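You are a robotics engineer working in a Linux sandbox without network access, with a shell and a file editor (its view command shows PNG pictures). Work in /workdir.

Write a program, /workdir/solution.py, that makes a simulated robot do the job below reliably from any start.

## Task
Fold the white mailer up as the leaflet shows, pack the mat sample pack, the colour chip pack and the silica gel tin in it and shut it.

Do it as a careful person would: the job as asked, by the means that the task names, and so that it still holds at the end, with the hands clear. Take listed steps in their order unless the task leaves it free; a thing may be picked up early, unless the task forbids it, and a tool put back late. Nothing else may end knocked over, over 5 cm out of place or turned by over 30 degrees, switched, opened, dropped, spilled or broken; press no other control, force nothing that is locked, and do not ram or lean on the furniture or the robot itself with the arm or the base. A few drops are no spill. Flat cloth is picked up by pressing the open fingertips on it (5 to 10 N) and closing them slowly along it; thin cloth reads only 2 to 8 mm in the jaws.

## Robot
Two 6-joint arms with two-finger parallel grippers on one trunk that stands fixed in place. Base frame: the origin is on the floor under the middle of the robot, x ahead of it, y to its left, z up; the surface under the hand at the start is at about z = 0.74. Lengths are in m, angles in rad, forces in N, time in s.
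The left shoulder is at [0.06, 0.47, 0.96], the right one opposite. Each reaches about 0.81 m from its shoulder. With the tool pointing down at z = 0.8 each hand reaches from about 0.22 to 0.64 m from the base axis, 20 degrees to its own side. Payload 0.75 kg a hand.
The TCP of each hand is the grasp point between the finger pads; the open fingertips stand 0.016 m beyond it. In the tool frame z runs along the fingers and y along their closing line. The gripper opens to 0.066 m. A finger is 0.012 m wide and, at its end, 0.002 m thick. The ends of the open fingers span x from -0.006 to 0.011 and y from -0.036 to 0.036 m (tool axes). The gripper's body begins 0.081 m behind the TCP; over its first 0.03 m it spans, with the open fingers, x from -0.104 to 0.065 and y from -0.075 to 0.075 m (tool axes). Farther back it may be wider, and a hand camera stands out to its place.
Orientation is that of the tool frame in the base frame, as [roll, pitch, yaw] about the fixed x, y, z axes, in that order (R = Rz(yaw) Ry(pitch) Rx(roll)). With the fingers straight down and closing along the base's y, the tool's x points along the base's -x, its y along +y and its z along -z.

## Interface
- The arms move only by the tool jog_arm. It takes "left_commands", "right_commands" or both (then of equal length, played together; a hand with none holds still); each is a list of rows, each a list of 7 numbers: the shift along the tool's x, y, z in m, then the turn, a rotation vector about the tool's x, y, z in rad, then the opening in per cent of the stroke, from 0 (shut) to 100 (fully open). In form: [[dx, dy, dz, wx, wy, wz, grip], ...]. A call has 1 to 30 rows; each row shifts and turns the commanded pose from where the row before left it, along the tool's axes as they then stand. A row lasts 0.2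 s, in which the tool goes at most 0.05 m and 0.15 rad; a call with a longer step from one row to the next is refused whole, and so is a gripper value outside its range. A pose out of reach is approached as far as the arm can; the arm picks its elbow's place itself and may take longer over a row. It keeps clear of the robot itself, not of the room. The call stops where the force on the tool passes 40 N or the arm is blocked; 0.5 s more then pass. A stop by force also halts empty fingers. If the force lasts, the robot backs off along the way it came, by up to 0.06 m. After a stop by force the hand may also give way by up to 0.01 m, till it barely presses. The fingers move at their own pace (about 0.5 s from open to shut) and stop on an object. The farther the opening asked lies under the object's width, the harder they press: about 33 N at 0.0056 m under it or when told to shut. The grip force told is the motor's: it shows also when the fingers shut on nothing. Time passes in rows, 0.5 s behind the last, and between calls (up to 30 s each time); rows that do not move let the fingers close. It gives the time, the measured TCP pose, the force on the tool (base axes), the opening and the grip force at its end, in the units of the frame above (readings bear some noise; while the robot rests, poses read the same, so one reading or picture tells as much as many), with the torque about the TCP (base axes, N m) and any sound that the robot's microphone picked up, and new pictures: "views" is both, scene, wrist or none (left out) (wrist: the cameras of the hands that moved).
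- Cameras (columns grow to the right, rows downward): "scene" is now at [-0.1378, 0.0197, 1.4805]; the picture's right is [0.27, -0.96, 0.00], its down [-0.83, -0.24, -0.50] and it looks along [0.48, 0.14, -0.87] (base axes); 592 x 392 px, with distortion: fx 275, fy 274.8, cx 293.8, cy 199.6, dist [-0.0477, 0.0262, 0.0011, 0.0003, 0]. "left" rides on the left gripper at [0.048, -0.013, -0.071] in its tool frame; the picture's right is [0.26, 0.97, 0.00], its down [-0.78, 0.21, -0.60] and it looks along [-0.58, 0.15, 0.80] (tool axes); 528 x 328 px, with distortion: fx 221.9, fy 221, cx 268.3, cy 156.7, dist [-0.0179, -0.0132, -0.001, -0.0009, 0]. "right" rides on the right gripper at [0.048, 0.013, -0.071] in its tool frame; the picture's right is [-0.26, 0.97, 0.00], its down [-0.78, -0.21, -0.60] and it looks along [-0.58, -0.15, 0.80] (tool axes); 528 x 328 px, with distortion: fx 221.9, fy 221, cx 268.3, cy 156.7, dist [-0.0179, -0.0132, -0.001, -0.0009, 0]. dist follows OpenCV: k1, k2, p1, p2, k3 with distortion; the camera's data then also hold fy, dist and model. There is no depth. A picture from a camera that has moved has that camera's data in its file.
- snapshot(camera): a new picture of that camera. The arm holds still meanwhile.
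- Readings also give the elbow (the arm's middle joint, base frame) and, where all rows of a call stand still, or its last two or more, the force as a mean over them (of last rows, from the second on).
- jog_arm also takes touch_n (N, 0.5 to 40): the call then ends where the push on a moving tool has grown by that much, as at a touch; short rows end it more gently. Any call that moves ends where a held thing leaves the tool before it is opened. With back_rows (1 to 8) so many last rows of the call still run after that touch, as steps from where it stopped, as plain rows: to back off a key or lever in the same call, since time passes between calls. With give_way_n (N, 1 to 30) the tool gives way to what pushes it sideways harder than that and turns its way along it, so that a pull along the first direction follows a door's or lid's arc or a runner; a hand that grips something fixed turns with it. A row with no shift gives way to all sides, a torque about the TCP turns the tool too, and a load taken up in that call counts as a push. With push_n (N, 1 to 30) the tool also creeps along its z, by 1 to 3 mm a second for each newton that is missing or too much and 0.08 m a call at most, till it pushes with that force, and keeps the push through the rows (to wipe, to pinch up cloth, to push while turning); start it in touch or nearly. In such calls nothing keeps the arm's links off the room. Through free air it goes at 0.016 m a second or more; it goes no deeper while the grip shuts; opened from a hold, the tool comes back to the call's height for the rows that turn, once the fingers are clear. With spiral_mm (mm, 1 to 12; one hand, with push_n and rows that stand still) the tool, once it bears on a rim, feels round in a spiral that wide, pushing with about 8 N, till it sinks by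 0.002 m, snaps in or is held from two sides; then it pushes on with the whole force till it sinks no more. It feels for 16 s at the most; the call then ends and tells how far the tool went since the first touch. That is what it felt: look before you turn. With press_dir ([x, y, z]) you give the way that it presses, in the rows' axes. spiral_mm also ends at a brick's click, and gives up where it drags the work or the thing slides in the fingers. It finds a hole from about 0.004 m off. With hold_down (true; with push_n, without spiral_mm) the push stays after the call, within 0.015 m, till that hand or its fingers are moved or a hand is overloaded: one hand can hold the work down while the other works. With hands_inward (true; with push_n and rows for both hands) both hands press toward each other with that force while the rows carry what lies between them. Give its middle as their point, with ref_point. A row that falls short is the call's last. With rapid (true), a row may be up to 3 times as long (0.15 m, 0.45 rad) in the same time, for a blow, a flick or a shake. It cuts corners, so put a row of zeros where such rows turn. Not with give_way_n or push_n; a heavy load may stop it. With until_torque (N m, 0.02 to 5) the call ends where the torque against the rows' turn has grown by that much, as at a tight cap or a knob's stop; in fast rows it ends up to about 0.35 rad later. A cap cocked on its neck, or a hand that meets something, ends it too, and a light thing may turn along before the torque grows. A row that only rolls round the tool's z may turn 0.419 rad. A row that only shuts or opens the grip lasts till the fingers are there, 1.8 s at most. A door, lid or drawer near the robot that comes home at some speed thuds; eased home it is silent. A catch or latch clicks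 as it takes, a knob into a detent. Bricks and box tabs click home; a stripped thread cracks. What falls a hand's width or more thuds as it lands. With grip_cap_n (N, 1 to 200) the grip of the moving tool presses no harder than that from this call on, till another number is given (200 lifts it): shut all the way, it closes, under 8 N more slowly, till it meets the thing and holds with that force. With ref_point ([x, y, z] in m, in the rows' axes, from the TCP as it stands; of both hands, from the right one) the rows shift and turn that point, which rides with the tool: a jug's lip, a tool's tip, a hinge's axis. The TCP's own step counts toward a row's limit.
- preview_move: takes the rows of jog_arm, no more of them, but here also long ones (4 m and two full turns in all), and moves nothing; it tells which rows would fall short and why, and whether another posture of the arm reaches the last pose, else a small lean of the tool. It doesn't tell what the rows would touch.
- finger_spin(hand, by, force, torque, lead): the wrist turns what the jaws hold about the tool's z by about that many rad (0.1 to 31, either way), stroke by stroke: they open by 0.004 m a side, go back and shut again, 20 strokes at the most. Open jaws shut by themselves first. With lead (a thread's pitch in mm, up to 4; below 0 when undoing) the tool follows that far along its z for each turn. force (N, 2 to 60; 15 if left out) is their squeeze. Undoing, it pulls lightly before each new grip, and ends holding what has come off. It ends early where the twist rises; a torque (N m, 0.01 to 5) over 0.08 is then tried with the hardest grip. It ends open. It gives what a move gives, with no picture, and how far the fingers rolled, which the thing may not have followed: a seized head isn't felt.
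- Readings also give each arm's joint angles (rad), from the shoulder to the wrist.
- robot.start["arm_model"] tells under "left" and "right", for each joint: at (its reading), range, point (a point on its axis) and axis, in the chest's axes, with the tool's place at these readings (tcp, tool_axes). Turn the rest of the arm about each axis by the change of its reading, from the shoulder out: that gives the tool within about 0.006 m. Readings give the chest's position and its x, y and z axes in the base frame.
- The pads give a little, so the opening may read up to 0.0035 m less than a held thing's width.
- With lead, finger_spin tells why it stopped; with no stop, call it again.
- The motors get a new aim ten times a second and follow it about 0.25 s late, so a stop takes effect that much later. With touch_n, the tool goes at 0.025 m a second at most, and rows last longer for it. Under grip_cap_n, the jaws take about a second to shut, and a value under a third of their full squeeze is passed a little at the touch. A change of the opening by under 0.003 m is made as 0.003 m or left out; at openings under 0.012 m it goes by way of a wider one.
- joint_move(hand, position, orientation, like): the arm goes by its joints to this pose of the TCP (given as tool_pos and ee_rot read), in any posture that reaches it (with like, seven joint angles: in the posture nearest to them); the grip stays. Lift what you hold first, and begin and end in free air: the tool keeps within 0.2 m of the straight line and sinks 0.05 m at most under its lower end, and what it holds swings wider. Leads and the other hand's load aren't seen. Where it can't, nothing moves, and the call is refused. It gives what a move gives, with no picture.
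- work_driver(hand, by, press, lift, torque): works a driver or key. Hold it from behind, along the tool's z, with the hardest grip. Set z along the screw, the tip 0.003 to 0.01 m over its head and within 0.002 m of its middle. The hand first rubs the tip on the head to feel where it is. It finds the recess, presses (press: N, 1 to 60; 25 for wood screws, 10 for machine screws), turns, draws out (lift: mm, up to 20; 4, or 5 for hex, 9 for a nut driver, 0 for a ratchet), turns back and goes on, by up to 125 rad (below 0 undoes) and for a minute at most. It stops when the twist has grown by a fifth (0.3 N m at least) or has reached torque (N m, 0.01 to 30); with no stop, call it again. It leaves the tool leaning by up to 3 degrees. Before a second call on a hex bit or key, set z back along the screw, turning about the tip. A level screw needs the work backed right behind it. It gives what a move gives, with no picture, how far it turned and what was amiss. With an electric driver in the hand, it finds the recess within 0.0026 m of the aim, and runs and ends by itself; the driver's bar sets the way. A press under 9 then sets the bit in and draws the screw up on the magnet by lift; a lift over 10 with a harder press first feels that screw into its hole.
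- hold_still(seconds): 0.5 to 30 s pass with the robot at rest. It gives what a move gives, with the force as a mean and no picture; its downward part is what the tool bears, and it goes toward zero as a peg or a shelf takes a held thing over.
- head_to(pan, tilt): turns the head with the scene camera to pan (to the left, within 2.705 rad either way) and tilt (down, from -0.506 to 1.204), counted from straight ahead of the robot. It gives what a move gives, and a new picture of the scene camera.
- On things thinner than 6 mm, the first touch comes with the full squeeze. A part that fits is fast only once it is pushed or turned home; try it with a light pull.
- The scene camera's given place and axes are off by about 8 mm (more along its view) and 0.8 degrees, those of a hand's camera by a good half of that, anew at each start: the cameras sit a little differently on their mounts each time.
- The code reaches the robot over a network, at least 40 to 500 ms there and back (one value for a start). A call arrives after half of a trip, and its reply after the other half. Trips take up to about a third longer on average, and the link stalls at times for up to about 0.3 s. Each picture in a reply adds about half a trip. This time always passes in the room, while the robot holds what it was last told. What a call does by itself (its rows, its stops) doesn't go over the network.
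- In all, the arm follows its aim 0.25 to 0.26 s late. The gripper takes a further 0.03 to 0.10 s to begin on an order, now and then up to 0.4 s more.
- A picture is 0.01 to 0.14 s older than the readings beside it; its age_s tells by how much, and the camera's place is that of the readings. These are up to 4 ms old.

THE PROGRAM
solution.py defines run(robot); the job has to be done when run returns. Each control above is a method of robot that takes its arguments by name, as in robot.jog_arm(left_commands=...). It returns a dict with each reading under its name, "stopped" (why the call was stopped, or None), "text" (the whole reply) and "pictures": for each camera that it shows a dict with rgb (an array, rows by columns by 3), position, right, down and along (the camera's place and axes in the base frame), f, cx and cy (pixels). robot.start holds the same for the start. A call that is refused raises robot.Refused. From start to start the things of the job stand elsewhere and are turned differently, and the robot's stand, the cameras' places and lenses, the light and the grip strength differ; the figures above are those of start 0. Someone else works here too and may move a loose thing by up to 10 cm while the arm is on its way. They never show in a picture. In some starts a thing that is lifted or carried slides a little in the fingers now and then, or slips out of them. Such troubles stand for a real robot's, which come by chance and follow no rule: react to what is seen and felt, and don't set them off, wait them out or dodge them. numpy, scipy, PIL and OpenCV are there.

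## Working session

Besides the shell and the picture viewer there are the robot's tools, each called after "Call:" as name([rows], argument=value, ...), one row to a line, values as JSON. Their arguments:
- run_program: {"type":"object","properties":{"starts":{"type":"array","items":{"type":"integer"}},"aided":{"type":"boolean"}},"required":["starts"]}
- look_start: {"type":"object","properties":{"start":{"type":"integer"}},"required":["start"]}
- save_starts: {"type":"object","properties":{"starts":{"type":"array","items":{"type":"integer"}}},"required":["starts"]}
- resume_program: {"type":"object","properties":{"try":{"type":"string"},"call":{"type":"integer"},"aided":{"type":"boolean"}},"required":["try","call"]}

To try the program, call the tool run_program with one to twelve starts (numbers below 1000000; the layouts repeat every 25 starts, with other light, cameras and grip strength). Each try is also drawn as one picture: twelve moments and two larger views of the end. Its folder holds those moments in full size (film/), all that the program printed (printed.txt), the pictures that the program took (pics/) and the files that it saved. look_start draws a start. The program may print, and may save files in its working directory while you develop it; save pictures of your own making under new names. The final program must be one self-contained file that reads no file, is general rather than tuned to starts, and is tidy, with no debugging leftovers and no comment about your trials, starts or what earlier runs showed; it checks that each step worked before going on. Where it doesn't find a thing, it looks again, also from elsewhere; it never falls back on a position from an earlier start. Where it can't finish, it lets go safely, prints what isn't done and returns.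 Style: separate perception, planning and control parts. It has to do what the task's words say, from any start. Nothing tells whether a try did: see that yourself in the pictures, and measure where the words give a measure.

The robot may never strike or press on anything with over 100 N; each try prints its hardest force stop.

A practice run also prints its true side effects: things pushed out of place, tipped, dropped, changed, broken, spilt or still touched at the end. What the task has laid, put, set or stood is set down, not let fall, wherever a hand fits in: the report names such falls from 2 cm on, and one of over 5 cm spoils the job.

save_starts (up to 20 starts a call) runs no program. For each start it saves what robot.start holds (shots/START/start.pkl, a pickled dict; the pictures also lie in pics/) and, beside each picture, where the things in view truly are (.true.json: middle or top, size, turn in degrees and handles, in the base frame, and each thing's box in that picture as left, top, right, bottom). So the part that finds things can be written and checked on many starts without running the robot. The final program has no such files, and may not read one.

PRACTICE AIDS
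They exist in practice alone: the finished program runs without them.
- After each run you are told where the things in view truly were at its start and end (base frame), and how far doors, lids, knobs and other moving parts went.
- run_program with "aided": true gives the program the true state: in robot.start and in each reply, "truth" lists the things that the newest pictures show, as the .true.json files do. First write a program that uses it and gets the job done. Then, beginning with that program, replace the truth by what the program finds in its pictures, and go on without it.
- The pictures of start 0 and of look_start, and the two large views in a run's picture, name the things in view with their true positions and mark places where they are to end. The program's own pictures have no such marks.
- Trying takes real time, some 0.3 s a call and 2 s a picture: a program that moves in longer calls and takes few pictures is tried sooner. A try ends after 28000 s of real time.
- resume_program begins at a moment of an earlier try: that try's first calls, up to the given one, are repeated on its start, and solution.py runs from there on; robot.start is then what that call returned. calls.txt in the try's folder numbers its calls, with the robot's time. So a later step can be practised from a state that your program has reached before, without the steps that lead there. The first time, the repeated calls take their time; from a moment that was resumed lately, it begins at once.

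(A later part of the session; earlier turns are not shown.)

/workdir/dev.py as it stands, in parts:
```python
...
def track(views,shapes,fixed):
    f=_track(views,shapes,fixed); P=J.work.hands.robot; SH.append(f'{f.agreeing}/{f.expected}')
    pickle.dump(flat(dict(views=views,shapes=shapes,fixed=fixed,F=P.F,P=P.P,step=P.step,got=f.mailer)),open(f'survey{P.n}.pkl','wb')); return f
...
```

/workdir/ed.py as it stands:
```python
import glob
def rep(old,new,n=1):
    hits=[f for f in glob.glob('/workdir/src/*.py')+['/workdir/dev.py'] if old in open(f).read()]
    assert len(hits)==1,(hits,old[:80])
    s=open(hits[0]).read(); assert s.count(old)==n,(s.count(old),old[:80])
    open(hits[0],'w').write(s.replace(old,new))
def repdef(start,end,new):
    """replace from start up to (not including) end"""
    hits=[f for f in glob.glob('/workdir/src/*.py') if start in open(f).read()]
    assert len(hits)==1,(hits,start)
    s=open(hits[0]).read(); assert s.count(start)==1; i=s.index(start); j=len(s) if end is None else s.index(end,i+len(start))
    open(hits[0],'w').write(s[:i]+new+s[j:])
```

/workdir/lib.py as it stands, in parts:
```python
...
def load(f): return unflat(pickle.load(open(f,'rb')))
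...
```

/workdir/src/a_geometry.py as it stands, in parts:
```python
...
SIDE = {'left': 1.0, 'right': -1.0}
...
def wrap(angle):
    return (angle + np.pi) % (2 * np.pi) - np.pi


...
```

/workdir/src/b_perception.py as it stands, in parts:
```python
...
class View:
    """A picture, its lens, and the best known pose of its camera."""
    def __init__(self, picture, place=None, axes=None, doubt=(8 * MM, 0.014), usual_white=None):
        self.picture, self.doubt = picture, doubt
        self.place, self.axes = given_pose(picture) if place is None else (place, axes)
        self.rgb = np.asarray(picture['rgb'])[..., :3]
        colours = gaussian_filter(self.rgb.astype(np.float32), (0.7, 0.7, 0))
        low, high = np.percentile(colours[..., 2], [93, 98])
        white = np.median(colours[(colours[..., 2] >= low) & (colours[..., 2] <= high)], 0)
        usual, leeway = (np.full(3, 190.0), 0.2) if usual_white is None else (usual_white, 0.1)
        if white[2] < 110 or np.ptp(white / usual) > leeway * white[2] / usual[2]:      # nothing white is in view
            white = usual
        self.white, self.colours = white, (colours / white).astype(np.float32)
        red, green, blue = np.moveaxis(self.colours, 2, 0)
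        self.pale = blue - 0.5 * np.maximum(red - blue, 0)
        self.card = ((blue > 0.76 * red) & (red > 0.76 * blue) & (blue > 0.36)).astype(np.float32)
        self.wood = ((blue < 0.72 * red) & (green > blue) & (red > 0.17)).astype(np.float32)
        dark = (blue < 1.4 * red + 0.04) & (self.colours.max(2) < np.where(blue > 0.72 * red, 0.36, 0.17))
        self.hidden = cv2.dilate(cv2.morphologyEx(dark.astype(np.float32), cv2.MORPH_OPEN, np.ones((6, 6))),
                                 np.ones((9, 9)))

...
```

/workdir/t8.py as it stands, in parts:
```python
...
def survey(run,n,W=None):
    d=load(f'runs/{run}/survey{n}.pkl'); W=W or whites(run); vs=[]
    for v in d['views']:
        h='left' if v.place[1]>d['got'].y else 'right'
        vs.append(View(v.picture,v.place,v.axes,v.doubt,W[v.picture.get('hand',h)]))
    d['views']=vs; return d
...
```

```bash
cd /workdir && python - <<'E'
from ed import *
rep("""        usual, leeway = (np.full(3, 190.0), 0.2) if usual_white is None else (usual_white, 0.1)
""","""        usual, leeway = (np.full(3, 190.0), 0.5) if usual_white is None else (usual_white, 0.1)
""")
rep("self.card = ((blue > 0.76 * red) & (red > 0.76 * blue) & (blue > 0.36))","self.card = ((blue > 0.72 * red) & (red > 0.76 * blue) & (blue > 0.36))")
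E
cat > t10.py <<'E'
from t8 import *
def whites2(run,ns):
    w={h:[] for h in SIDE}
    for n in ns[:3]:
        d=load(f'runs/{run}/survey{n}.pkl')
        for v in d['views']: w['left' if v.place[1]>d['got'].y else 'right'].append(v.white)
    return {h:np.median(x,0) for h,x in w.items()}
def err(m,d):
    t=d['P']['white mailer']; return f"d({m.x*1000-t[0]:.0f},{m.y*1000-t[1]:.0f},{np.degrees(wrap(m.yaw-np.radians(t[3]))):.0f})"+''.join(f" {k}:{v-d['F'][k]:+.0f}" for k,v in m.folds.items() if k in d['F'] and abs(d['F'][k]-v)>6 and k[:3]!='top')
if __name__=='__main__':
  for run in sys.argv[1:]:
    ns=sorted(int(re.findall(r'survey(\d+)',f)[0]) for f in glob.glob(f'runs/{run}/survey*.pkl')); W=whites2(run,ns); print(run,W)
    out=[]
    for n in ns[2::3]+ns[-4:-1]:
        d=survey(run,n,W); f=track(d['views'],d['shapes'],d['fixed']); out.append(f"{n}:{f.share:.2f} {err(f.mailer,d)}")
    print('  ',' | '.join(out))
E
(python t10.py 117_start61 113_start27 > o1.txt &  python t10.py 117_start67 117_start62 > o2.txt; wait); cat o1.txt o2.txt
python - <<'E'
from lib import *
import os
o=[]
for f in sorted(glob.glob('shots/*/start.pkl'),key=lambda f:int(f.split('/')[1])):
    r=pickle.load(open(f,'rb')); v=View(r['pictures']['scene']); o.append(f"{f.split('/')[1]}:{v.white[2]:.0f}/{v.white[2]/v.white[0]:.2f}")
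print(*o)
E
```

```text
117_start61 {'left': array([253.7, 232.8, 207.3], dtype=float32), 'right': array([247.9, 230.9, 202.7], dtype=float32)}
   202:0.86 d(1,0,0) | 281:0.83 d(1,1,0) wing+:-7 | 394:0.81 d(2,1,-0) lid:+6 wing+:-7 | 607:0.76 d(2,1,1) | 715:0.56 d(1,2,0) inner-:-8 | 822:0.61 d(1,1,-0) | 881:0.60 d(0,1,0) | 964:0.59 d(1,1,0) | 1079:0.55 d(2,2,0) | 1117:0.52 d(1,2,0) | 1090:0.55 d(1,3,0) | 1106:0.54 d(1,2,0) | 1117:0.52 d(1,2,0)
113_start27 {'left': array([188.9, 178.1, 164.2], dtype=float32), 'right': array([236.3, 216.7, 195.8], dtype=float32)}
   161:0.86 d(-4,2,0) | 250:0.82 d(-5,3,-0) wing+:-7 | 317:0.82 d(-4,2,-0) wing+:-7 | 434:0.83 d(-4,2,-0) lid:+7 wing+:-7 | 640:0.80 d(-3,2,-0) wing+:-7 | 744:0.68 d(-4,2,-1) wing+:-6 | 874:0.60 d(-5,2,0) wing+:-6 | 1003:0.58 d(-5,3,0) wing+:-6 | 1100:0.50 d(-5,3,0) wing+:-6 | 1197:0.54 d(-5,2,0) | 1290:0.65 d(-2,2,0) | 1208:0.58 d(-5,2,0) | 1236:0.63 d(-6,2,0) | 1290:0.65 d(-2,2,0)
117_start67 {'left': array([251.9, 247.5, 228.7], dtype=float32), 'right': array([234.4, 215.1, 196.4], dtype=float32)}
   168:0.81 d(-5,4,1) | 256:0.83 d(-5,4,-0) | 337:0.86 d(-5,4,0) | 429:0.82 d(-5,5,0) wing+:-7 | 594:0.86 d(-4,4,-0) | 769:0.81 d(-4,5,-0) | 889:0.77 d(-5,4,-0) | 1005:0.61 d(-6,4,0) | 1064:0.60 d(-6,4,1) | 1205:0.56 d(-4,5,0) | 1285:0.56 d(-5,5,0) | 1336:0.56 d(-6,6,0) | 1374:0.46 d(-6,5,-0) wing-:-90 | 1358:0.55 d(-6,6,1) | 1374:0.46 d(-6,5,-0) wing-:-90 | 1385:0.47 d(-5,6,-0) wing-:-90
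117_start62 {'left': array([215.7, 207. , 197.7], dtype=float32), 'right': array([219.4, 215.5, 207.8], dtype=float32)}
   254:0.85 d(4,-1,-0) | 333:0.87 d(3,-1,-0) | 444:0.84 d(4,-1,-1) | 614:0.85 d(4,-2,0) | 770:0.71 d(4,-1,-1) | 898:0.62 d(1,-3,-1) | 1089:0.61 d(2,-1,-0) | 1193:0.64 d(5,-1,-0) lid:-6 | 1089:0.61 d(2,-1,-0) | 1117:0.65 d(1,-2,-0) | 1176:0.66 d(5,-1,-0)
0:229/1.01 1:223/0.88 2:210/0.96 3:180/0.86 4:182/0.98 5:175/0.98 6:140/0.98 7:221/1.02 8:218/0.99 9:219/1.02 10:227/0.94 11:197/0.93 12:188/0.85 13:236/1.00 14:217/0.92 15:219/0.96 16:246/1.01 17:191/0.96 18:197/0.95 19:208/0.97 20:184/0.86 21:255/1.00 22:200/1.05 23:222/0.95 24:213/1.01
```

```bash
cd /workdir && sed -n 260,640p src/e_job.py
```

```text
# ------------------------------------------------------------------------ moving the packs

def surroundings(work, hand, pack):
    others = [other.cloud(0.01) for other in work.packs.values() if other.name != pack.name]
    standing = work.obstacles(hand)
    return Travel(hand, STROKE, np.vstack([standing[standing[:, 2] > TABLE + 6 * MM], *others]))


def pick_up(work, hand, name, target, steepest):
    """Take a pack and lift it just clear. Gives the goal at which it would lie on its target."""
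    arm, hands = work.arms[hand], work.hands
    for height in (0.085, 0.035, None):
        pack = work.packs[name]
        plan = plan_carry(surroundings(work, hand, pack), pack, target, steepest)
        if plan is None:
            raise Trouble(f'the {name} cannot be gripped where it lies')
        grip = gripping(pack, plan[1], plan[0])
        if height is None:
            break
        above = grip.but(UP * height)
        if height > 0.05 or np.linalg.norm(turn_of(arm.goal.axes.T @ grip.axes)) > 0.5:
            work.travel(hand, grip.but(UP * 0.085), grip)
        hands.go(hand, above, pace=0.015, grip_cap_n=200)
        work.look_at_pack(hand, name)
    hands.go(hand, grip.but(UP * 0.025), pace=0.012)
    hands.settle(hand)
    hands.go(hand, grip, pace=0.007, touch_n=14)
    hands.go(hand, grip.but(opening=0), grip_cap_n=28)
    del work.packs[name]
    check_grip(arm, pack)
    outward = np.array([max(Travel.DECK[0] + 0.015 - pack.cloud()[:, 0].min(), 0), 0, 0])
    hands.go(hand, grip.but(UP * 0.022, opening=0), grip.but(UP * 0.022 + outward, opening=0), pace=0.012)
    return gripping(target, plan[2], plan[0]).but(opening=0)


def check_grip(arm, pack):
    if abs(arm.opening - pack.size[1] + 1 * MM) > 3.5 * MM:
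        raise Trouble(f'the {pack.name} is not in the jaws')


def carry(work, hand, pack, over):
    """Take a pack to a goal, low over the table if the wrist can follow that way and nothing stands in it."""
    start, around = work.arms[hand].goal, Travel(hand, pack.size[1], work.obstacles(hand), pack.size[0] / 2)
    way = [between(start, over, share) for share in spaced(0, 1, 0.1)]
    if min(choose_bend(hand, [start, over])) < 0 or min(around.clearance(g.tip, g.axes, 0) for g in way) < 3 * MM:
        work.hands.go(hand, start.but(UP * 0.03))
        work.travel(hand, over.but(UP * 0.03), over, load=pack.size[0] / 2)
    work.hands.go(hand, over, pace=0.02)
    check_grip(work.arms[hand], pack)


def drag(work, name):
    """Press on a pack that lies too far out or too far in, and slide it into easy reach."""
    pack = work.packs[name]
    hand = nearer_hand(pack)
    plan = plan_drag(surroundings(work, hand, pack), pack)
    if plan is None:
        raise Trouble(f'the {name} is out of reach')
    path, way = plan
    work.approach(hand, [path[0].but(UP * 0.04), path[0], path[0]], path[-1], path[-1].but(way))
    work.look_at_pack(hand, name)
    shift = work.packs.pop(name).origin - pack.origin
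    work.hands.go(hand, *[goal.but(shift) for goal in path], pace=0.008)
    work.bear_down(12.0, hand)
    work.hands.go(hand, work.arms[hand].goal.but(way), pace=0.01)
    work.release(hand)


def set_aside(work, name, area):
    """Carry a pack, low over the table, to a place beside the work."""
    pack = work.packs[name]
    hand, others = nearer_hand(pack), [other for other in work.packs.values() if other is not pack]
    work.park(OTHER[hand])
    places = [place for place in parking_places(pack, hand, others, area)
              if bare(work.overview, place.cloud(0.01), work.box, pack)]
    around = surroundings(work, hand, pack)
    target = next((place for place in places[:4] if plan_carry(around, pack, place, 40)), None)
    if target is None:
        return drag(work, name)
    lay = pick_up(work, hand, name, target, 40)
    carry(work, hand, pack, lay.but(UP * 0.022))
    work.hands.go(hand, lay, pace=0.008)
    check_grip(work.arms[hand], pack)
    work.hands.go(hand, lay.but(opening=STROKE), grip_cap_n=200)
    work.hands.go(hand, lay.but(UP * 0.085, opening=STROKE), pace=0.015)
    work.packs[name] = measure_pack(work.hands.look(hand), target, work.box) or target


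def put_in(work, name):
    """Lay a pack in the box, on top of those that are in it."""
    pack, box, hands = work.packs[name], work.box, work.hands
    hand, first = nearer_hand(pack), not work.packed
    along = [np.clip(box.local(under.origin)[0], -20, 20) for under in work.packed.values()]
    target = Pack(name, *box.at([along[-1] if along else 0, 2, 0])[:2], box.yaw, work.stack_top)
    work.park(OTHER[hand])
    steepest, area = 10 if first else 20, work_area([box])
    if pack.gap(area) < 0.008 and not plan_carry(surroundings(work, hand, pack), pack, target, steepest):
        return set_aside(work, name, area)
    lay = pick_up(work, hand, name, target, steepest)
    lay = lay.but(UP * (11 if first else 1) * MM, axes=turn(box.axes[:, 0] * np.radians(2)) @ lay.axes)
    above = lay.but(UP * (TABLE + 0.095 - lay.tip[2]))
    beside = above.but(box.axes[:, 0] * (-SIDE[hand] * (0.135 + pack.size[0] / 2) - box.local(lay.tip)[0] * MM))
    carry(work, hand, pack, beside.but(-UP * 0.065))
    work.loading = hand
    hands.go(hand, beside, above, above.but(-UP * 0.015), pace=0.025)
    hands.settle(hand, 2 * MM)
    check_grip(work.arms[hand], pack)
    hands.go(hand, lay, pace=0.008)
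    hands.settle(hand, 2 * MM)
    opened = lay.but(opening=pack.size[1] + (3 if first else 7) * MM)
    hands.go(hand, opened, opened, grip_cap_n=200)
    hands.go(hand, above.but(UP * 0.025, opening=opened.opening), pace=0.012)
    work.check_packed(hand, name)


def tamp(work, hand):
    """Sweep over a side wall and down behind it, so that a pack which has caught on the wall lies down."""
    box, s = work.box, -SIDE[hand]
    height, axes = (work.stack_top - TABLE) / MM + 19, sided(box, s, 180, 90, 0)
    outside, inside, down = (Goal(box.at([x * s, 0, z]), axes, 0.0) for x, z in ((175, 71), (64, 71), (60, height)))
    work.travel(hand, outside.but(UP * 0.06), outside, inside, down)
    work.hands.go(hand, outside.but(UP * 0.06), outside, pace=0.012)
    work.hands.settle(hand)
    work.hands.go(hand, inside, pace=0.008)
    with suppress(Trouble):
        work.hands.go(hand, down, pace=0.005, touch_n=10)
    work.hands.go(hand, inside.but(UP * 0.05), pace=0.012)


def recover(work, name):
    """Find a pack that was lost at the box. If it leans on the wall, inside or out, get it to lie flat."""
    hand, box = work.loading, work.box

    def on_table():
        with suppress(Trouble):
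            work.seek_pack(name)
            if work.packs[name].gap(work.box.at(PANELS['base'].points)) > 6 * MM:
                work.loading = None
            else:
                del work.packs[name]
        return name in work.packs

    if on_table():
        return
    if not work.look_into_box(hand, name) and -SIDE[hand] * box.y < 0.06:
        shift_by_wall(work, box.placed(*box.at([45 * SIDE[hand], 0, 0])[:2], box.yaw), SIDE[hand])
        if on_table():
            return
    tamp(work, hand)
    work.check_packed(hand, name)


# ----------------------------------------------------------------------- placing the blank

def slide(work, target):
    """Press on the blank with both hands and take it toward a target."""
    box, arms, hands = work.box, work.arms, work.hands
    places, tools, poses = plan_slide(slide_poses(box, target, work.bounds))
    paths = {hand: pressing(box.at(places[hand]), tools[hand]) for hand in SIDE}
    for hand, path in paths.items():
        work.travel(hand, path[0].but(UP * 0.05), *path)
    hands.move(paths, pace=0.012)
    work.bear_down(15.0, *SIDE)
    held = {hand: box.local(arms[hand].pose[0]) for hand in SIDE}
    hands.move({hand: [arms[hand].goal.but(pose.at(held[hand]) - box.at(held[hand])) for pose in poses]
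                for hand in SIDE}, pace=0.012)
    work.box = poses[-1]
    for _ in range(3):
        lags = {hand: (poses[-1].at(held[hand]) - arms[hand].pose[0]) * [1, 1, 0] for hand in SIDE}
        if max(map(np.linalg.norm, lags.values())) < 2.5 * MM:
            break
        hands.move({hand: [arms[hand].goal.but(np.clip(lags[hand], -0.012, 0.012))] for hand in SIDE}, pace=0.004)
    work.release(*SIDE)
    work.survey()


def grip_wall(work, s, height):
    hand, wall = HAND_AT[s], on_wall(work.box, s, height, 0.03)
    work.park(OTHER[hand])
    work.approach(hand, [wall.but((height - above) * MM * wall.axes[:, 2]) for above in (100, 75, height)])
    work.hands.work(hand, wall.but(opening=0.0), grip_cap_n=200)
    if not 5 * MM < work.arms[hand].opening < 14 * MM:
        raise Trouble('the side wall is not in the jaws')


def leave_wall(work, s):
    hand, arm = HAND_AT[s], work.arms[HAND_AT[s]]
    eased = arm.goal.but(tip=arm.pose[0], push=np.zeros(3))
    work.hands.work(hand, eased, eased.but(opening=0.03))
    work.hands.go(hand, eased.but(-0.08 * eased.axes[:, 2], opening=0.03), pace=0.012)


def shift_by_wall(work, target, *sides):
    """Grip one of these locked side walls and slide the box to a target."""
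    poses = slide_poses(work.box, target, work.bounds)
    ways = {s: [on_wall(pose, s, 44) for pose in poses] for s in sides}
    s = max(sides, key=lambda s: choose_bend(HAND_AT[s], ways[s])[1])
    grip_wall(work, s, 44)
    work.hands.go(HAND_AT[s], *ways[s], pace=0.01)
    work.hands.settle(HAND_AT[s], 2 * MM)
    work.box = target
    leave_wall(work, s)
    work.survey()


# ---------------------------------------------------------------------------- the walls

def pinch_up(work, hand, name, place, azimuth, tilt, squeeze):
    """Start a fold: one finger bears on the card, the other grips the flap's edge and tilts it up.

    The jaws are kept from closing so far that the first finger could wedge itself into the crease.
    """
    arm, hands, panel = work.arms[hand], work.hands, PANELS[name]
    edge = np.max(panel.outline @ panel.outward[:2])
    span, narrow = (edge - panel.outward[:2] @ place) * MM, (edge - panel.outward @ panel.pivot - 0.9) * MM
    work.park(OTHER[hand])
    for look in (True, False):
        foot, upright = work.box.at([*place, CARD]), work.box.tool(azimuth, 90)
        outward = work.box.axes @ panel.outward
        landing = pinching(foot + UP * 2.7 * MM, outward, upright, -5.0, STROKE)
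        if look:
            work.travel(hand, landing.but(UP * 0.06), landing, pinching(foot, outward, upright, tilt, span))
            hands.go(hand, landing.but(UP * 0.06))
            work.sight(hand)
    hands.go(hand, landing.but(UP * 0.03), landing.but(UP * 0.005), pace=0.008)
    hands.settle(hand)
    hands.go(hand, landing.but(-UP * 1.5 * MM), pace=0.004)
    work.bear_down(31.0, hand)
    pressed = arm.goal
    for slant in np.arange(-4.4, 1.5, 0.5):
        hands.go(hand, pressed.but(-UP * np.radians(slant + 5) * STROKE / 2,
                                   axes=pinching(foot, outward, upright, slant, STROKE).axes))
        if arm.torque @ np.cross(outward, UP) < -0.35:
            break
    foot = foot + arm.pose[0] - pinching(foot, outward, upright, slant, STROKE).tip
    push = pressed.push - 2.5 * outward
    shut = pinching(foot, outward, upright, slant, span).but(opening=narrow, push=push)
    hands.go(hand, shut, shut, shut, grip_cap_n=squeeze)
    gripped = arm.opening
    foot = foot + arm.pose[0] - pinching(foot, outward, upright, slant, gripped).tip
    if narrow + 0.5 * MM < gripped < STROKE - 0.6 * MM:
        with suppress(Trouble):
            hands.go(hand, *[pinching(foot, outward, upright, angle, gripped).but(opening=narrow, push=push)
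                             for angle in spaced(slant, tilt, 3)], pace=0.008)
            hands.wait(15)
    widening = arm.goal.axes[:, 1] * finger_toward(arm.goal.axes, outward) * (STROKE - arm.opening) / 2
    opened = arm.goal.but(tip=arm.pose[0] + widening, push=-UP * 3, opening=STROKE)
    hands.go(hand, opened, grip_cap_n=200)
    clear = opened.but(-0.012 * opened.axes[:, 2], push=np.zeros(3))
    hands.go(hand, clear, clear.but(UP * 0.06), pace=0.012)
    work.survey(work.box.folded({name: 0.47 * tilt}), work.box)


def reach(work, stroke):
    way_in = stroke.way_in()
    work.travel(stroke.hand, *way_in, *stroke.goals)
    work.hands.go(stroke.hand, *way_in[:-1], pace=0.01)
    work.hands.settle(stroke.hand, 1.5 * MM)
    work.hands.go(stroke.hand, way_in[-1], pace=0.008)


def overbend(work, stroke, seconds, leave):
    """Bend a crease well past its place and hold it there, so that it springs back to near its place."""
    work.hands.creep(stroke.hand, *stroke.goals)
    work.hands.wait(seconds)
    back = stroke.way_back()
    work.hands.go(stroke.hand, *back, *[back[-1].but(work.box.axes @ shift * MM) for shift in leave], pace=0.015)
    work.box = work.box.folded({stroke.crease: resting(stroke.folds[-1])})


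def prop_back(work):
    """Rock the blank by its front flap, slip a finger under the lid, and raise the back wall part way."""
    box = work.box
    work.park('right')
    work.hold('left', (-45, -100), box.tool(0, 62, -90), 8)
    stroke = back_stroke(box, max(9, box.folds['back'] - 4), 86)
    reach(work, stroke)
    work.release('left')
    work.hold('left', (-30, -15), box.tool(30, 70, 90), 20)
    overbend(work, stroke, 10, [(90, 5, 0), (90, 5, 60)])
    work.release('left')
    work.survey(box.folded({'back': 44, 'lid': box.folds['lid'] + 7}), box)


def stood_up(box, wall):
    return box.folded({wall: 89, wall + ' ear+': -18, wall + ' ear-': -18})


def raise_front(work):
    """Scoop the front wall half way up, which may shift the blank; from there, overbend it."""
    box, scoop = work.box, work.box.folds['front'] < 35
    work.park('right')
    work.hold('left', (-22, 22) if scoop else (-55, 31), box.tool(0, 55, 0), 26 if scoop else 21)
    stroke = (front_stroke(box, box.folds['front'], 95, 28) if scoop
              else front_stroke(box, min(box.folds['front'] - 5, 70), OVERBENT, 45))
    reach(work, stroke)
    overbend(work, stroke, 3 if scoop else 20, [(0, -5, 60)])
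    work.release('left')
    work.survey(work.box if scoop else stood_up(box, 'front'), box)
    work.note_wall('front')


def raise_back(work):
    """Raise the back wall by the lid; once it stands, overbend it."""
    box, low = work.box, work.box.folds['back'] < 62
    work.park('right')
    work.hold('left', (-145, -25), box.tool(15, 52, -45), 31)
    stroke = back_stroke(box, box.folds['back'] - 4, 148) if low else back_press(box, box.folds['back'] - 4)
    reach(work, stroke)
    overbend(work, stroke, 3 if low else 20, [(90, 10, 0), (90, 10, 50)] if low else [(5, 15, 0), (70, 15, 20)])
    work.release('left')
    work.survey(box.folded({'back': 75, 'lid': box.folds['lid'] + 7}) if low else stood_up(box, 'back'), box)
    work.note_wall('back')


def hold_for_side(work, s):
    """Hold the base down with the open fingers of the far hand, astride the other side's wall."""
    work.park(HAND_AT[s])
    work.hold(HAND_AT[-s], (-93 * s, 3), sided(work.box, -s, 180, 93, -90, 13), 22, STROKE)


def turn_ears_in(work, s, walls):
    box, holder = work.box, HAND_AT[-s]
    if work.locked:
        hold_for_side(work, s)
    else:
        work.park(HAND_AT[s])
        work.hold(holder, (-45 * s, 0), sided(box, s, 30, 80, 90), 23)
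    for wall in walls:
        stroke = ear_stroke(work.box, wall, s)
        reach(work, stroke)
        overbend(work, stroke, 15, [(50 * s, 0, 30), (60 * s, 0, 80)])
    work.release(holder, height=0.1)
    work.survey(work.box.folded({wall: box.folds[wall] - 7 for wall in ('front', 'back')}), box)


def square_walls(work, walls):
    """Nudge the front and back walls upright, so that a side wall will pass over their ears."""
    box, s = work.box, 1 if work.box.folds['outer-'] < 15 else -1
    hold_for_side(work, s)
    for wall in walls:
        if wall == 'front':
            stroke, leave = front_stroke(box, box.folds[wall] - 6, 93, 68, s), [(0, -15, 0), (0, -15, 60)]
        else:
            stroke, leave = back_stroke(box, box.folds[wall] - 6, 90, s), [(0, 25, 0), (90 * s, 25, 0), (90 * s, 25, 50)]
        reach(work, stroke)
        work.hands.creep(stroke.hand, *[goal.but(push=0.4 * goal.push) for goal in stroke.goals])
        work.hands.wait(3)
        work.hands.go(stroke.hand, *[stroke.goals[-1].but(box.axes @ shift * MM, push=np.zeros(3)) for shift in leave],
                      pace=0.01)
    work.release(HAND_AT[-s], height=0.1)
    work.survey(box.folded(dict.fromkeys(walls, 88)), box)


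def raise_side(work, s):
    box = work.box
    hold_for_side(work, s)
    stroke = raising_stroke(box, s)
    reach(work, stroke)
    overbend(work, stroke, 10, [(25 * s, 0, 5), (40 * s, 0, 40)])
    work.release(HAND_AT[-s], height=0.1)
    work.survey(box.folded(dict(zip(side_names(s), (50, 2, 19)))), box)


def roll_side(work, s):
    """Roll a raised side wall over, squeeze it flat, and draw it down until its tabs click into their slots."""
    box, hand, hands = work.box, HAND_AT[s], work.hands
    arm, clicks = work.arms[hand], hands.clicks
    hold_for_side(work, s)
    flat = Goal(box.at([94 * s, 0, 13]), sided(box, s, 180, 93, -90, 12), 0.0)
    if box.folds['top' + MARK[s]] + box.folds['inner' + MARK[s]] < 130:
        stroke = rolling_stroke(box, s)
        reach(work, stroke)
        hands.creep(hand, *stroke.goals, pace=0.006)
    else:
        work.approach(hand, [flat.but(-back * flat.axes[:, 2], opening=0.06) for back in (0.08, 0.055, 0)])
    hands.go(HAND_AT[-s], work.arms[HAND_AT[-s]].goal.but(push=-UP * 7))
    for _ in range(3):
        if arm.opening > 14 * MM:
            hands.work(hand, flat.but(-0.006 * s * box.axes[:, 0], opening=0.03), flat, flat, grip_cap_n=33)
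```

```bash
cd /workdir && sed -n 640,930p src/e_job.py
```

```text
            hands.work(hand, flat.but(-0.006 * s * box.axes[:, 0], opening=0.03), flat, flat, grip_cap_n=33)
    flat = flat.but(tip=arm.pose[0])
    for squeeze in (15, 11, 8):
        if hands.clicks == clicks and 5 * MM < arm.opening < 14 * MM and arm.pose[0][2] > flat.tip[2] - 8 * MM:
            hands.work(hand, flat.but(push=-UP * 20), flat.but(push=-UP * 36), grip_cap_n=squeeze)
    eased = flat.but(tip=arm.pose[0])
    loose = eased.but(opening=0.03 if hands.clicks > clicks else STROKE)
    hands.work(hand, eased, grip_cap_n=200)
    inner_edge = box.local(arm.pose[0])[0] - 2.5 * s
    hands.work(hand, loose)
    hands.go(hand, loose.but(-0.07 * loose.axes[:, 2]), pace=0.012)
    if hands.clicks > clicks:
        work.locked.add(s)
        path = pressing(box.at([inner_edge, 0, 65]), sided(box, s, 180, 85, -90, 12))
        hands.go(hand, path[0], path[0], path[0], path[1], pace=0.01)
        hands.settle(hand)
        hands.go(hand, path[2], pace=0.005)
        work.bear_down(30.0, hand)
        work.release(hand)
    work.release(HAND_AT[-s], height=0.1)
    shapes = [box.folded(dict(zip(side_names(s), folds))) for folds in ((88, 72, 105), (70, 50, 50))] + [box]
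    work.survey(*([box.folded({'back': 89})] if s in work.locked else shapes))


# ------------------------------------------------------------------------------ the lid

def swing_lid(work, held, free, seconds):
    """While the left hand holds the box by its wall, bend the lid to one fold and let it go at another."""
    box, hands, holder = work.box, work.hands, work.arms['left']
    grip_wall(work, -1, 24)
    hands.work('left', holder.goal.but(tip=holder.pose[0], push=2 * box.axes[:, 0] - UP * 24))
    fold, aside = box.folds['lid'], box.axes[:, 0] * 0.09
    grip, way = on_lid(box, fold, STROKE), [on_lid(box, angle) for angle in spaced(fold, held, 6)]
    work.travel('right', grip.but(aside), grip, *way)
    hands.go('right', grip.but(aside), grip.but(aside), grip, pace=0.012)
    hands.work('right', on_lid(box, fold), grip_cap_n=200)
    hands.go('right', *way, pace=0.01)
    hands.wait(seconds)
    hands.go('right', *[on_lid(box, angle) for angle in spaced(held, free, 6)], pace=0.01)
    work.box, grip = box.folded({'lid': free}), on_lid(box, free, STROKE)
    hands.work('right', grip)
    hands.go('right', grip.but(aside), pace=0.015)
    leave_wall(work, -1)
    work.survey(work.box, box)


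def turn_wings_in(work):
    """Take both wings, turn them square to the lid, and bring the lid down so that they enter the box."""
    box, hands, lid = work.box, work.hands, work.box.folds['lid']

    def both(goals_at, **options):
        hands.move({HAND_AT[s]: goals_at(s) for s in (1, -1)}, **options)

    def way(s):
        wing = box.folds['wing' + MARK[s]]
        return ([on_wing(box, s, lid + (2 - lid) * share, wing + (98 - wing) * share).but(push=-UP * 3)
                 for share in spaced(0, 1, 1 / 14)]
                + [on_wing(box, s, fold, 98).but(push=-UP * 4) for fold in spaced(2, 58, 5)])

    grips = {s: on_wing(box, s, lid, box.folds['wing' + MARK[s]], 0.04) for s in (1, -1)}
    work.park('left')
    for s, grip in grips.items():
        above = grip.but(-0.05 * grip.axes[:, 2])
        work.travel(HAND_AT[s], above, grip, *way(s))
        hands.go(HAND_AT[s], above, above)
        hands.settle(HAND_AT[s])
    both(lambda s: [grips[s]], pace=0.01)
    for s, grip in grips.items():
        hands.work(HAND_AT[s], grip.but(opening=0.0), grip_cap_n=200)
    both(way, pace=0.008)
    hands.wait(20)
    work.box = box.folded({'lid': 33, 'wing+': 87, 'wing-': 87})
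    loose = {s: on_wing(box, s, 57, 93, 0.012) for s in (1, -1)}
    both(lambda s: [loose[s]] * 3)
    both(lambda s: [loose[s].but(-0.026 * loose[s].axes[:, 2] + box.axes @ shift * MM)
                    for shift in ((0, 0, 0), (45 * s, 0, 5), (60 * s, 0, 60))], pace=0.01)
    work.survey(work.box, box)


def hold_by_ridge(work):
    """Hold the box down with the left hand's open fingers on top of its side wall, outside the lid's way."""
    box = work.box
    work.park('right')
    on = Goal(box.at([-97, 0, 65.5]), sided(box, -1, 180, 54, 180), STROKE)
    work.approach('left', [on.but(UP * 0.03 - box.axes[:, 0] * 0.025), on.but(UP * 0.007), on.but(-UP * 0.002)])
    work.bear_down(25.0, 'left', inward=4.5 * box.axes[:, 0])


def leave_ridge(work):
    work.release('left', height=0.012)
    work.hands.go('left', work.arms['left'].goal.but(UP * 0.04 - work.box.axes[:, 0] * 0.03))


def bend_tuck(work):
    box, hands = work.box, work.hands
    lid, tuck = box.folds['lid'] + 2, box.folds['tuck']
    hold_by_ridge(work)
    way = [on_tuck(box, lid + (50 - lid) * share, tuck + (92 - tuck) * share) for share in spaced(0, 1, 1 / 14)]
    grip = on_tuck(box, lid, tuck, 0.05)
    aside = grip.but(-0.05 * grip.axes[:, 2])
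    work.travel('right', aside, grip, *way)
    hands.go('right', aside, aside, grip, pace=0.01)
    hands.work('right', grip.but(opening=0.0), grip_cap_n=200)
    hands.go('right', *way, pace=0.01)
    hands.wait(15)
    hands.go('right', on_tuck(box, 46, 75), on_tuck(box, 42, 60), pace=0.01)
    work.box, loose = box.folded({'lid': 39, 'tuck': 52}), on_tuck(box, 41, 55, 0.03)
    hands.work('right', loose)
    hands.go('right', loose.but(-0.05 * loose.axes[:, 2]), pace=0.012)
    leave_ridge(work)
    work.survey(work.box, box)


def shut_lid(work):
    box, hands = work.box, work.hands
    hold_by_ridge(work)
    first, *way = shutting_goals(box)
    work.approach('right', [first.but(-back * first.axes[:, 2]) for back in (0.05, 0.012, 0)], *way)
    hands.creep('right', *way, pace=0.005)
    work.box = box.folded({'lid': 85, 'tuck': 96})
    hands.go('right', way[-1].but(tip=work.arms['right'].pose[0], push=-UP * 12))
    hands.wait(20)
    work.release('right')
    leave_ridge(work)
    work.survey(work.box, box.folded({'lid': 50, 'tuck': 72}))


def press_lid(work):
    work.park('left')
    path = pressing(work.box.at([0, -32, 64]), work.box.tool(150, 75, 0))
    work.approach('right', [path[0].but(UP * 0.03), *path])
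    work.hands.go('right', *[path[-1].but(push=-UP * force) for force in (6, 12, 18)], pace=0.004)
    work.hands.wait(25)
    work.release('right')
    work.survey(work.box.folded({'lid': 90, 'tuck': 92}))


# ======================================================================================
# The job
# ======================================================================================

PLACING = 'slide the mailer to its place'


class Job:
    """Chooses each step by what was seen after the one before, so that a step that failed is done again."""

    TRIES = 8

    def __init__(self, robot):
        self.work, self.tries = Workplace(robot), Counter()
        self.failed = False

    def steps(self):
        """What is still to do, in order: a name for each step, and what does it."""
        work = self.work
        if work.lost:
            yield 'find the mailer again', work.survey
        if not work.calibrated:
            yield 'calibrate the arms', partial(work.calibrate, 3)
        for name in PACK_SIZES:
            if name not in work.packs and name not in work.packed:
                yield f'find the {name}', partial(recover, work, name) if work.loading else partial(work.seek_pack, name)
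        yield from self.arranging()
        if work.calibrated < 2:
            yield 'calibrate the arms at the bench', partial(work.calibrate, 5)
        yield from self.folding()
        yield from self.packing()
        yield from self.shutting()

    def leeway(self):
        """How far the mailer may stand from its place, and by how many degrees it may be turned."""
        work, folds = self.work, self.work.box.folds
        if folds['lid'] > 20 if work.locked else folds['outer+'] + folds['outer-'] > 15:
            return np.inf, np.inf           # it offers no hold by which to slide it
        if self.tries[PLACING] == 0 and self.failed:
            return 0.007, 3
        if len(work.locked) == 2 and folds['lid'] < -28 and any(abs(pack.y) < 0.3 for pack in work.packs.values()):
            return 0.06, 12
        return (0.011, 4) if self.tries[PLACING] < 2 and work.calibrated > 1 and folds['front'] < 30 else (0.02, 7)

    def arranging(self):
        work, folds = self.work, self.work.box.folds
        lifting = folds['front'] > STARTED and folds['back'] < PROPPED      # the tuck flap may catch under the leaflet
        gap = (22 + 10 * self.tries['prop the back wall'] if lifting else 15) * MM
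        bench = bench_for(work.box, work.bounds, gap)
        cramped = lifting and self.tries[PLACING] < 2 and leaflet_gap(work.box, work.bounds) < gap - 7 * MM
        astray = cramped or np.any(np.greater(work.box.away_from(bench), self.leeway()))
        if astray or folds['front'] < 30:
            area = work_area(slide_poses(work.box, bench, work.bounds))
            for pack in sorted(work.packs.values(), key=lambda pack: -abs(pack.y)):
                if pack.gap(area) < 0.008:
                    yield f'set aside the {pack.name}', partial(set_aside, work, pack.name, area)
        if astray:
            yield PLACING, partial(shift_by_wall, work, bench, *work.locked) if work.locked else partial(slide, work, bench)

    def folding(self):
        work, folds = self.work, self.work.box.folds
        for s in (-1, 1):
            if folds['outer' + MARK[s]] < 15 and folds['inner' + MARK[s]] < 9:
                yield f'start the {HAND_AT[s]} inner wall', partial(
                    pinch_up, work, HAND_AT[s], 'inner' + MARK[s], (163 * s, 0), 90, 34, 7.5)
        if not work.locked:
            yield from self.raising()
        yield from self.locking()

    def raising(self):
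        work, folds = self.work, self.work.box.folds
        if folds['front'] < STARTED:
            yield 'start the front wall', partial(pinch_up, work, 'right', 'front', (75, -49.5), 180, 31, 9)
        if folds['back'] < PROPPED:
            yield 'prop the back wall', partial(prop_back, work)
        for wall, step in (('front', raise_front), ('back', raise_back)):
            weak = folds[wall] < 75 or self.tries[f'raise the {wall} wall'] < 4
            if weak and wall not in work.upright and max(folds[f'{wall} ear{mark}'] for mark in '+-') < 45:
                yield f'raise the {wall} wall', partial(step, work)

    def locking(self):
        work, folds = self.work, self.work.box.folds
        for s in (-1, 1):
            walls = [wall for wall in ('front', 'back') if folds[f'{wall} ear{MARK[s]}'] < 68]
            if walls and folds['outer' + MARK[s]] < 15:
                yield f'turn the {HAND_AT[s]} ears in', partial(turn_ears_in, work, s, walls)
        walls = [wall for wall in ('front', 'back') if folds[wall] < 85]
        if walls and not work.locked and self.tries['square the walls'] < 2 + self.tries['lock the left side wall']:
            yield 'square the walls', partial(square_walls, work, walls)
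        for s in (-1, 1):
            if s not in work.locked:
                if work.locked:
                    yield from self.clearing_lid()
                if folds['outer' + MARK[s]] < 30:
                    yield f'raise the {HAND_AT[s]} side wall', partial(raise_side, work, s)
                yield f'lock the {HAND_AT[s]} side wall', partial(roll_side, work, s)

    def clearing_lid(self):
        """Once a side holds the back wall, the lid can be bent out of the hands' way."""
        if self.work.box.folds['lid'] > -28:
            yield 'bend the lid back', partial(swing_lid, self.work, -66, -38, 20)

    def packing(self):
        for name in PACK_SIZES:
            if name not in self.work.packed:
                yield from self.clearing_lid()
                yield f'pack the {name}', partial(put_in, self.work, name)

    def shutting(self):
        work, folds = self.work, self.work.box.folds
        if folds['lid'] < -15:
            yield 'set the lid upright', partial(swing_lid, work, 14, 0, 10)
        if folds['lid'] < 20 or (folds['lid'] < 60 and min(folds['wing+'], folds['wing-']) < 70):
            yield 'turn the wings in', partial(turn_wings_in, work)
        if folds['lid'] < 72 and folds['tuck'] < 35:
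            yield 'bend the tuck flap', partial(bend_tuck, work)
        if not tucked(work.box):
            yield 'shut the lid', partial(shut_lid, work)
        if not self.tries['press the lid home'] or folds['lid'] < 82:
            yield 'press the lid home', partial(press_lid, work)

    def attempt(self, name, step):
        """Do a step. If it breaks off, get the hands clear and see how things stand."""
        self.tries[name] += 1
        if not name.startswith(('find', 'set aside', PLACING)):
            self.failed, self.tries[PLACING] = False, 0
        try:
            step()
            if name.startswith('find'):
                self.tries[name] = 0
        except Trouble as trouble:
            print(f'Could not {name}: {trouble}.')
            self.work.let_go()
            self.work.lost = self.work.calibrated > 0
            self.failed = not isinstance(trouble, Slip)

    def do(self):
        """Work until all is done or a step has failed too often. Gives the name of that step, or None."""
        for name, step in iter(lambda: next(self.steps(), None), None):
            if self.tries[name] >= self.TRIES:
                return name
            self.attempt(name, step)
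        return None


def run(robot):
    job = Job(robot)
    undone = job.do()
    with suppress(Trouble):
        job.work.park()
    print(f'Not done: could not {undone}, nor the steps after it.' if undone else 'The mailer is packed and shut.')
```

```bash
cd /workdir && cat src/c_control.py
```

```text
# ======================================================================================
# Control
# ======================================================================================

GIVE = np.array([11, 2.6, 2.5, 12, 4, 30]) * 1e-3         # rad by which a joint yields to 1 N m
STICK = np.array([2.2, 3.2, 2.2, 2.4, 2.8, 2.2]) * 1e-3   # rad by which friction holds it back
GRIND = np.array([0, 1.25, 1.1, 0, 0, 0]) * 1e-3          # and how that grows per N m of load


def weight_torques(hand, q):
    _, tool, axes, points = linkage(hand, q)
    base, elbow, wrist = points[0], points[2], points[3]
    masses = np.array([0.79, 0.32, 0.41, 0.115, 0.65])
    centres = np.array([base + 0.72 * (elbow - base), elbow + 0.35 * (wrist - elbow),
                        elbow + 0.85 * (wrist - elbow), wrist + 0.047 * tool[:, 2],
                        wrist + 0.1 * tool[:, 2] - 0.015 * tool[:, 0]])
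    moments = np.cross(centres[None] - points[:, None], -9.81 * UP) * masses[None, :, None]
    return np.sum(np.einsum('jmk,jk->jm', moments, axes) * np.triu(np.ones((6, 5)), -1), 1)


class Goal:
    """Where the fingertips are to be, how far apart (None: as they are), and how they push."""

    def __init__(self, tip, axes, opening=None, push=(0.0, 0.0, 0.0)):
        self.tip, self.axes = np.array(tip, float), axes
        self.opening, self.push = opening, np.array(push, float)

    def but(self, shift=(0.0, 0.0, 0.0), **changes):
        values = dict(tip=self.tip + shift, axes=self.axes, opening=self.opening, push=self.push)
        return Goal(**(values | changes))


class Arm:
    """One arm's state, and the commands that make up for its sag, friction and offsets."""

    def __init__(self, hand, calibration):
        self.hand, self.calibration = hand, calibration
        self.goal = self.command = self.aim = None
        self.drag, self.effort, self.trim, self.bend = np.zeros(6), np.zeros(6), np.zeros(6), 1

    def read(self, reply):
        self.tcp = np.array(reply[self.hand + '_tool_pos'], float)
        self.tool = Rotation.from_euler('xyz', reply[self.hand + '_ee_rot']).as_matrix()
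        self.opening, self.force = reply[self.hand + '_opening'], np.array(reply[self.hand + '_contact_force'])
        self.torque = np.array(reply[self.hand + '_torque'])
        coarse = np.delete(reply[self.hand + '_joint angles'], 2)
        fine = inverse(self.hand, self.tcp, self.tool, np.copysign(1, coarse[4]))
        self.q = fine if fine is not None and np.abs(fine - coarse).max() < 0.012 else coarse

    @property
    def joints(self):
        return self.q + self.calibration.offsets[self.hand]

    @property
    def pose(self):
        """The fingertips' measured place and the tool's axes."""
        tcp, axes = forward(self.hand, self.joints)
        return tcp + axes @ TIP, axes

    def start_over(self):
        """After a stop of either hand, the commanded pose is the measured one."""
        self.command, self.aim = (self.tcp, self.tool), self.joints
        self.goal = self.goal and Goal(*self.pose, self.goal.opening)

    def seat(self, picture):
        """The camera's given pose in the tool frame."""
        place, axes = given_pose(picture)
        return self.tool.T @ (place - self.tcp), self.tool.T @ axes

    def solve(self, goal):
        q = posture(self.hand, goal.tip, goal.axes, self.bend)
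        if q is None:
            raise Trouble(f'the {self.hand} hand does not reach {np.round(goal.tip, 3)}')
        return q

    def order(self, q, push):
        """The joint command that brings the arm from its last aim to rest at q, pushing so."""
        tcp, tool, axes, points = linkage(self.hand, q)
        effort = np.cross(axes, tcp + tool @ TIP - points) @ push
        load = weight_torques(self.hand, q) - effort
        self.drag = np.clip(self.drag + (q - self.aim + GIVE * (effort - self.effort)) / 0.002, -1, 1)
        self.aim, self.effort = q, effort
        return (q - self.calibration.offsets[self.hand] + self.trim - GIVE * load
                + self.drag * (STICK + GRIND * np.abs(load)))

    def row_to(self, goal):
        """The jog row to a near goal. What exceeds a row's limits is left to the next one."""
        place, axes = forward(self.hand, self.order(self.solve(goal), goal.push))
        shift, twist = self.command[1].T @ (place - self.command[0]), turn_of(self.command[1].T @ axes)
        share = min(1.0, 0.049 / (np.linalg.norm(shift) + 1e-9), 0.148 / (np.linalg.norm(twist) + 1e-9))
        shift, twist = shift * share, twist * share
        self.command = self.command[0] + self.command[1] @ shift, self.command[1] @ turn(twist)
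        self.goal = goal
        return [*map(float, shift), *map(float, twist), float(np.clip(100 * goal.opening / STROKE, 0, 100))]


def between(start, end, share):
    return Goal(start.tip + share * (end.tip - start.tip),
                start.axes @ turn(share * turn_of(start.axes.T @ end.axes)),
                end.opening, start.push + share * (end.push - start.push))


class Refusal(Trouble):
    """The robot did not take a call, and nothing has moved."""


class Slip(Trouble):
    """What the jaws were closed on has given way or left them."""


class Hands:
    """Moves the two arms in true coordinates and takes the pictures."""

    def __init__(self, robot):
        self.robot, self.calibration = robot, Calibration()
        self.arms = {hand: Arm(hand, self.calibration) for hand in SIDE}
        self.clicks = 0
        self.take(robot.start)

    def take(self, reply):
        if 'left_tool_pos' in reply:
            for arm in self.arms.values():
                arm.read(reply)
        self.clicks += reply.get('text', '').count('click')
        return reply

    def call(self, control, **arguments):
        try:
            return self.take(getattr(self.robot, control)(**arguments))
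        except self.robot.Refused as refusal:
            raise Refusal(f'{control} was refused: {refusal}') from None

    def jump(self, hand, goal, bend):
        """Go through free air by the joints. This also makes the commanded pose known."""
        arm = self.arms[hand]
        arm.aim, arm.trim, arm.bend = arm.joints, np.zeros(6), bend
        q = arm.order(arm.solve(goal), goal.push)
        place, axes = forward(hand, q)
        reply = self.call('joint_move', hand=hand, position=place.tolist(), like=np.insert(q, 2, 0.0).tolist(),
                          orientation=Rotation.from_matrix(axes).as_euler('xyz').tolist())
        arm.command, arm.goal = (place, axes), goal.but(opening=arm.goal.opening if arm.goal else STROKE)
        self.check(reply, [hand])

    def check(self, reply, moved):
        if reply['stopped'] or 'approached as far' in reply['text']:
            for hand in SIDE if reply['stopped'] else moved:
                self.arms[hand].start_over()
            kind = Slip if 'left the tool' in (reply['stopped'] or '') else Trouble
            raise kind(f'a move ended early: {reply["stopped"] or "out of reach"}')

    def move(self, paths, pace=0.025, **options):
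        """Follow lists of goals on straight lines, both hands in step; pace is in metres a row."""
        last = {hand: self.arms[hand].goal for hand in paths}
        steps = {hand: [] for hand in paths}
        for index in range(max(map(len, paths.values()))):
            ends = {hand: path[min(index, len(path) - 1)] for hand, path in paths.items()}
            ends = {hand: end.but(opening=last[hand].opening) if end.opening is None else end
                    for hand, end in ends.items()}
            length = max(max(np.linalg.norm(end.tip - last[hand].tip) / pace,
                             np.linalg.norm(turn_of(last[hand].axes.T @ end.axes)) / min(0.11, 8 * pace),
                             np.linalg.norm(end.push - last[hand].push) / 4) for hand, end in ends.items())
            for hand, end in ends.items():
                steps[hand] += [between(last[hand], end, share) for share in spaced(0, 1, 1 / max(length, 1))]
            last = ends
        for hand, goals in steps.items():
            postures = [self.arms[hand].aim] + [self.arms[hand].solve(goal) for goal in goals]
            if np.abs(np.diff(postures, axis=0)).max() > 0.9:
                raise Trouble(f'the {hand} wrist would have to turn over')
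        rows = {hand: [self.arms[hand].row_to(goal) for goal in goals] for hand, goals in steps.items()}
        for first in range(0, len(next(iter(rows.values()))), 30):
            reply = self.call('jog_arm', **{hand + '_commands': rows[hand][first:first + 30] for hand in rows},
                              **options)
            self.check(reply, rows)

    def go(self, hand, *goals, **options):
        self.move({hand: list(goals)}, **options)

    def creep(self, hand, *goals, pace=0.008):
        """Go to near goals one by one, so that the arm and the card come to rest at each."""
        for goal in goals:
            self.persist(hand, goal, pace=pace)

    def work(self, hand, *goals, **options):
        """Go to goals and stay at each for a moment, so that the jaws get there too."""
        for goal in goals:
            self.persist(hand, goal, goal, goal, **options)

    def persist(self, hand, *goals, **options):
        """Go to goals, also if the card gives way between the jaws; that stop eases the other hand's hold."""
        hold = self.arms[OTHER[hand]].goal
        for _ in range(3):
            try:
                return self.go(hand, *goals, **options)
            except Slip:
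                self.go(OTHER[hand], hold)

    def settle(self, hand, within=1.0 * MM):
        """In free air, trim the joints' commands until the fingertips rest at their goal."""
        arm = self.arms[hand]
        for _ in range(3):
            if np.linalg.norm(arm.pose[0] - arm.goal.tip) < within:
                break
            arm.trim = arm.trim + 0.8 * np.clip(arm.aim - arm.joints, -0.015, 0.015)
            self.go(hand, arm.goal)

    def wait(self, seconds):
        self.call('hold_still', seconds=seconds)

    def picture(self, camera):
        return self.call('snapshot', camera=camera)['pictures'][camera]

    def look(self, hand):
        arm, picture = self.arms[hand], self.picture(hand)
        return self.calibration.view(hand, picture, arm.q, arm.seat(picture))

    def look_from_head(self, pan, tilt):
        return View(self.call('head_to', pan=pan, tilt=tilt)['pictures']['scene'])
```

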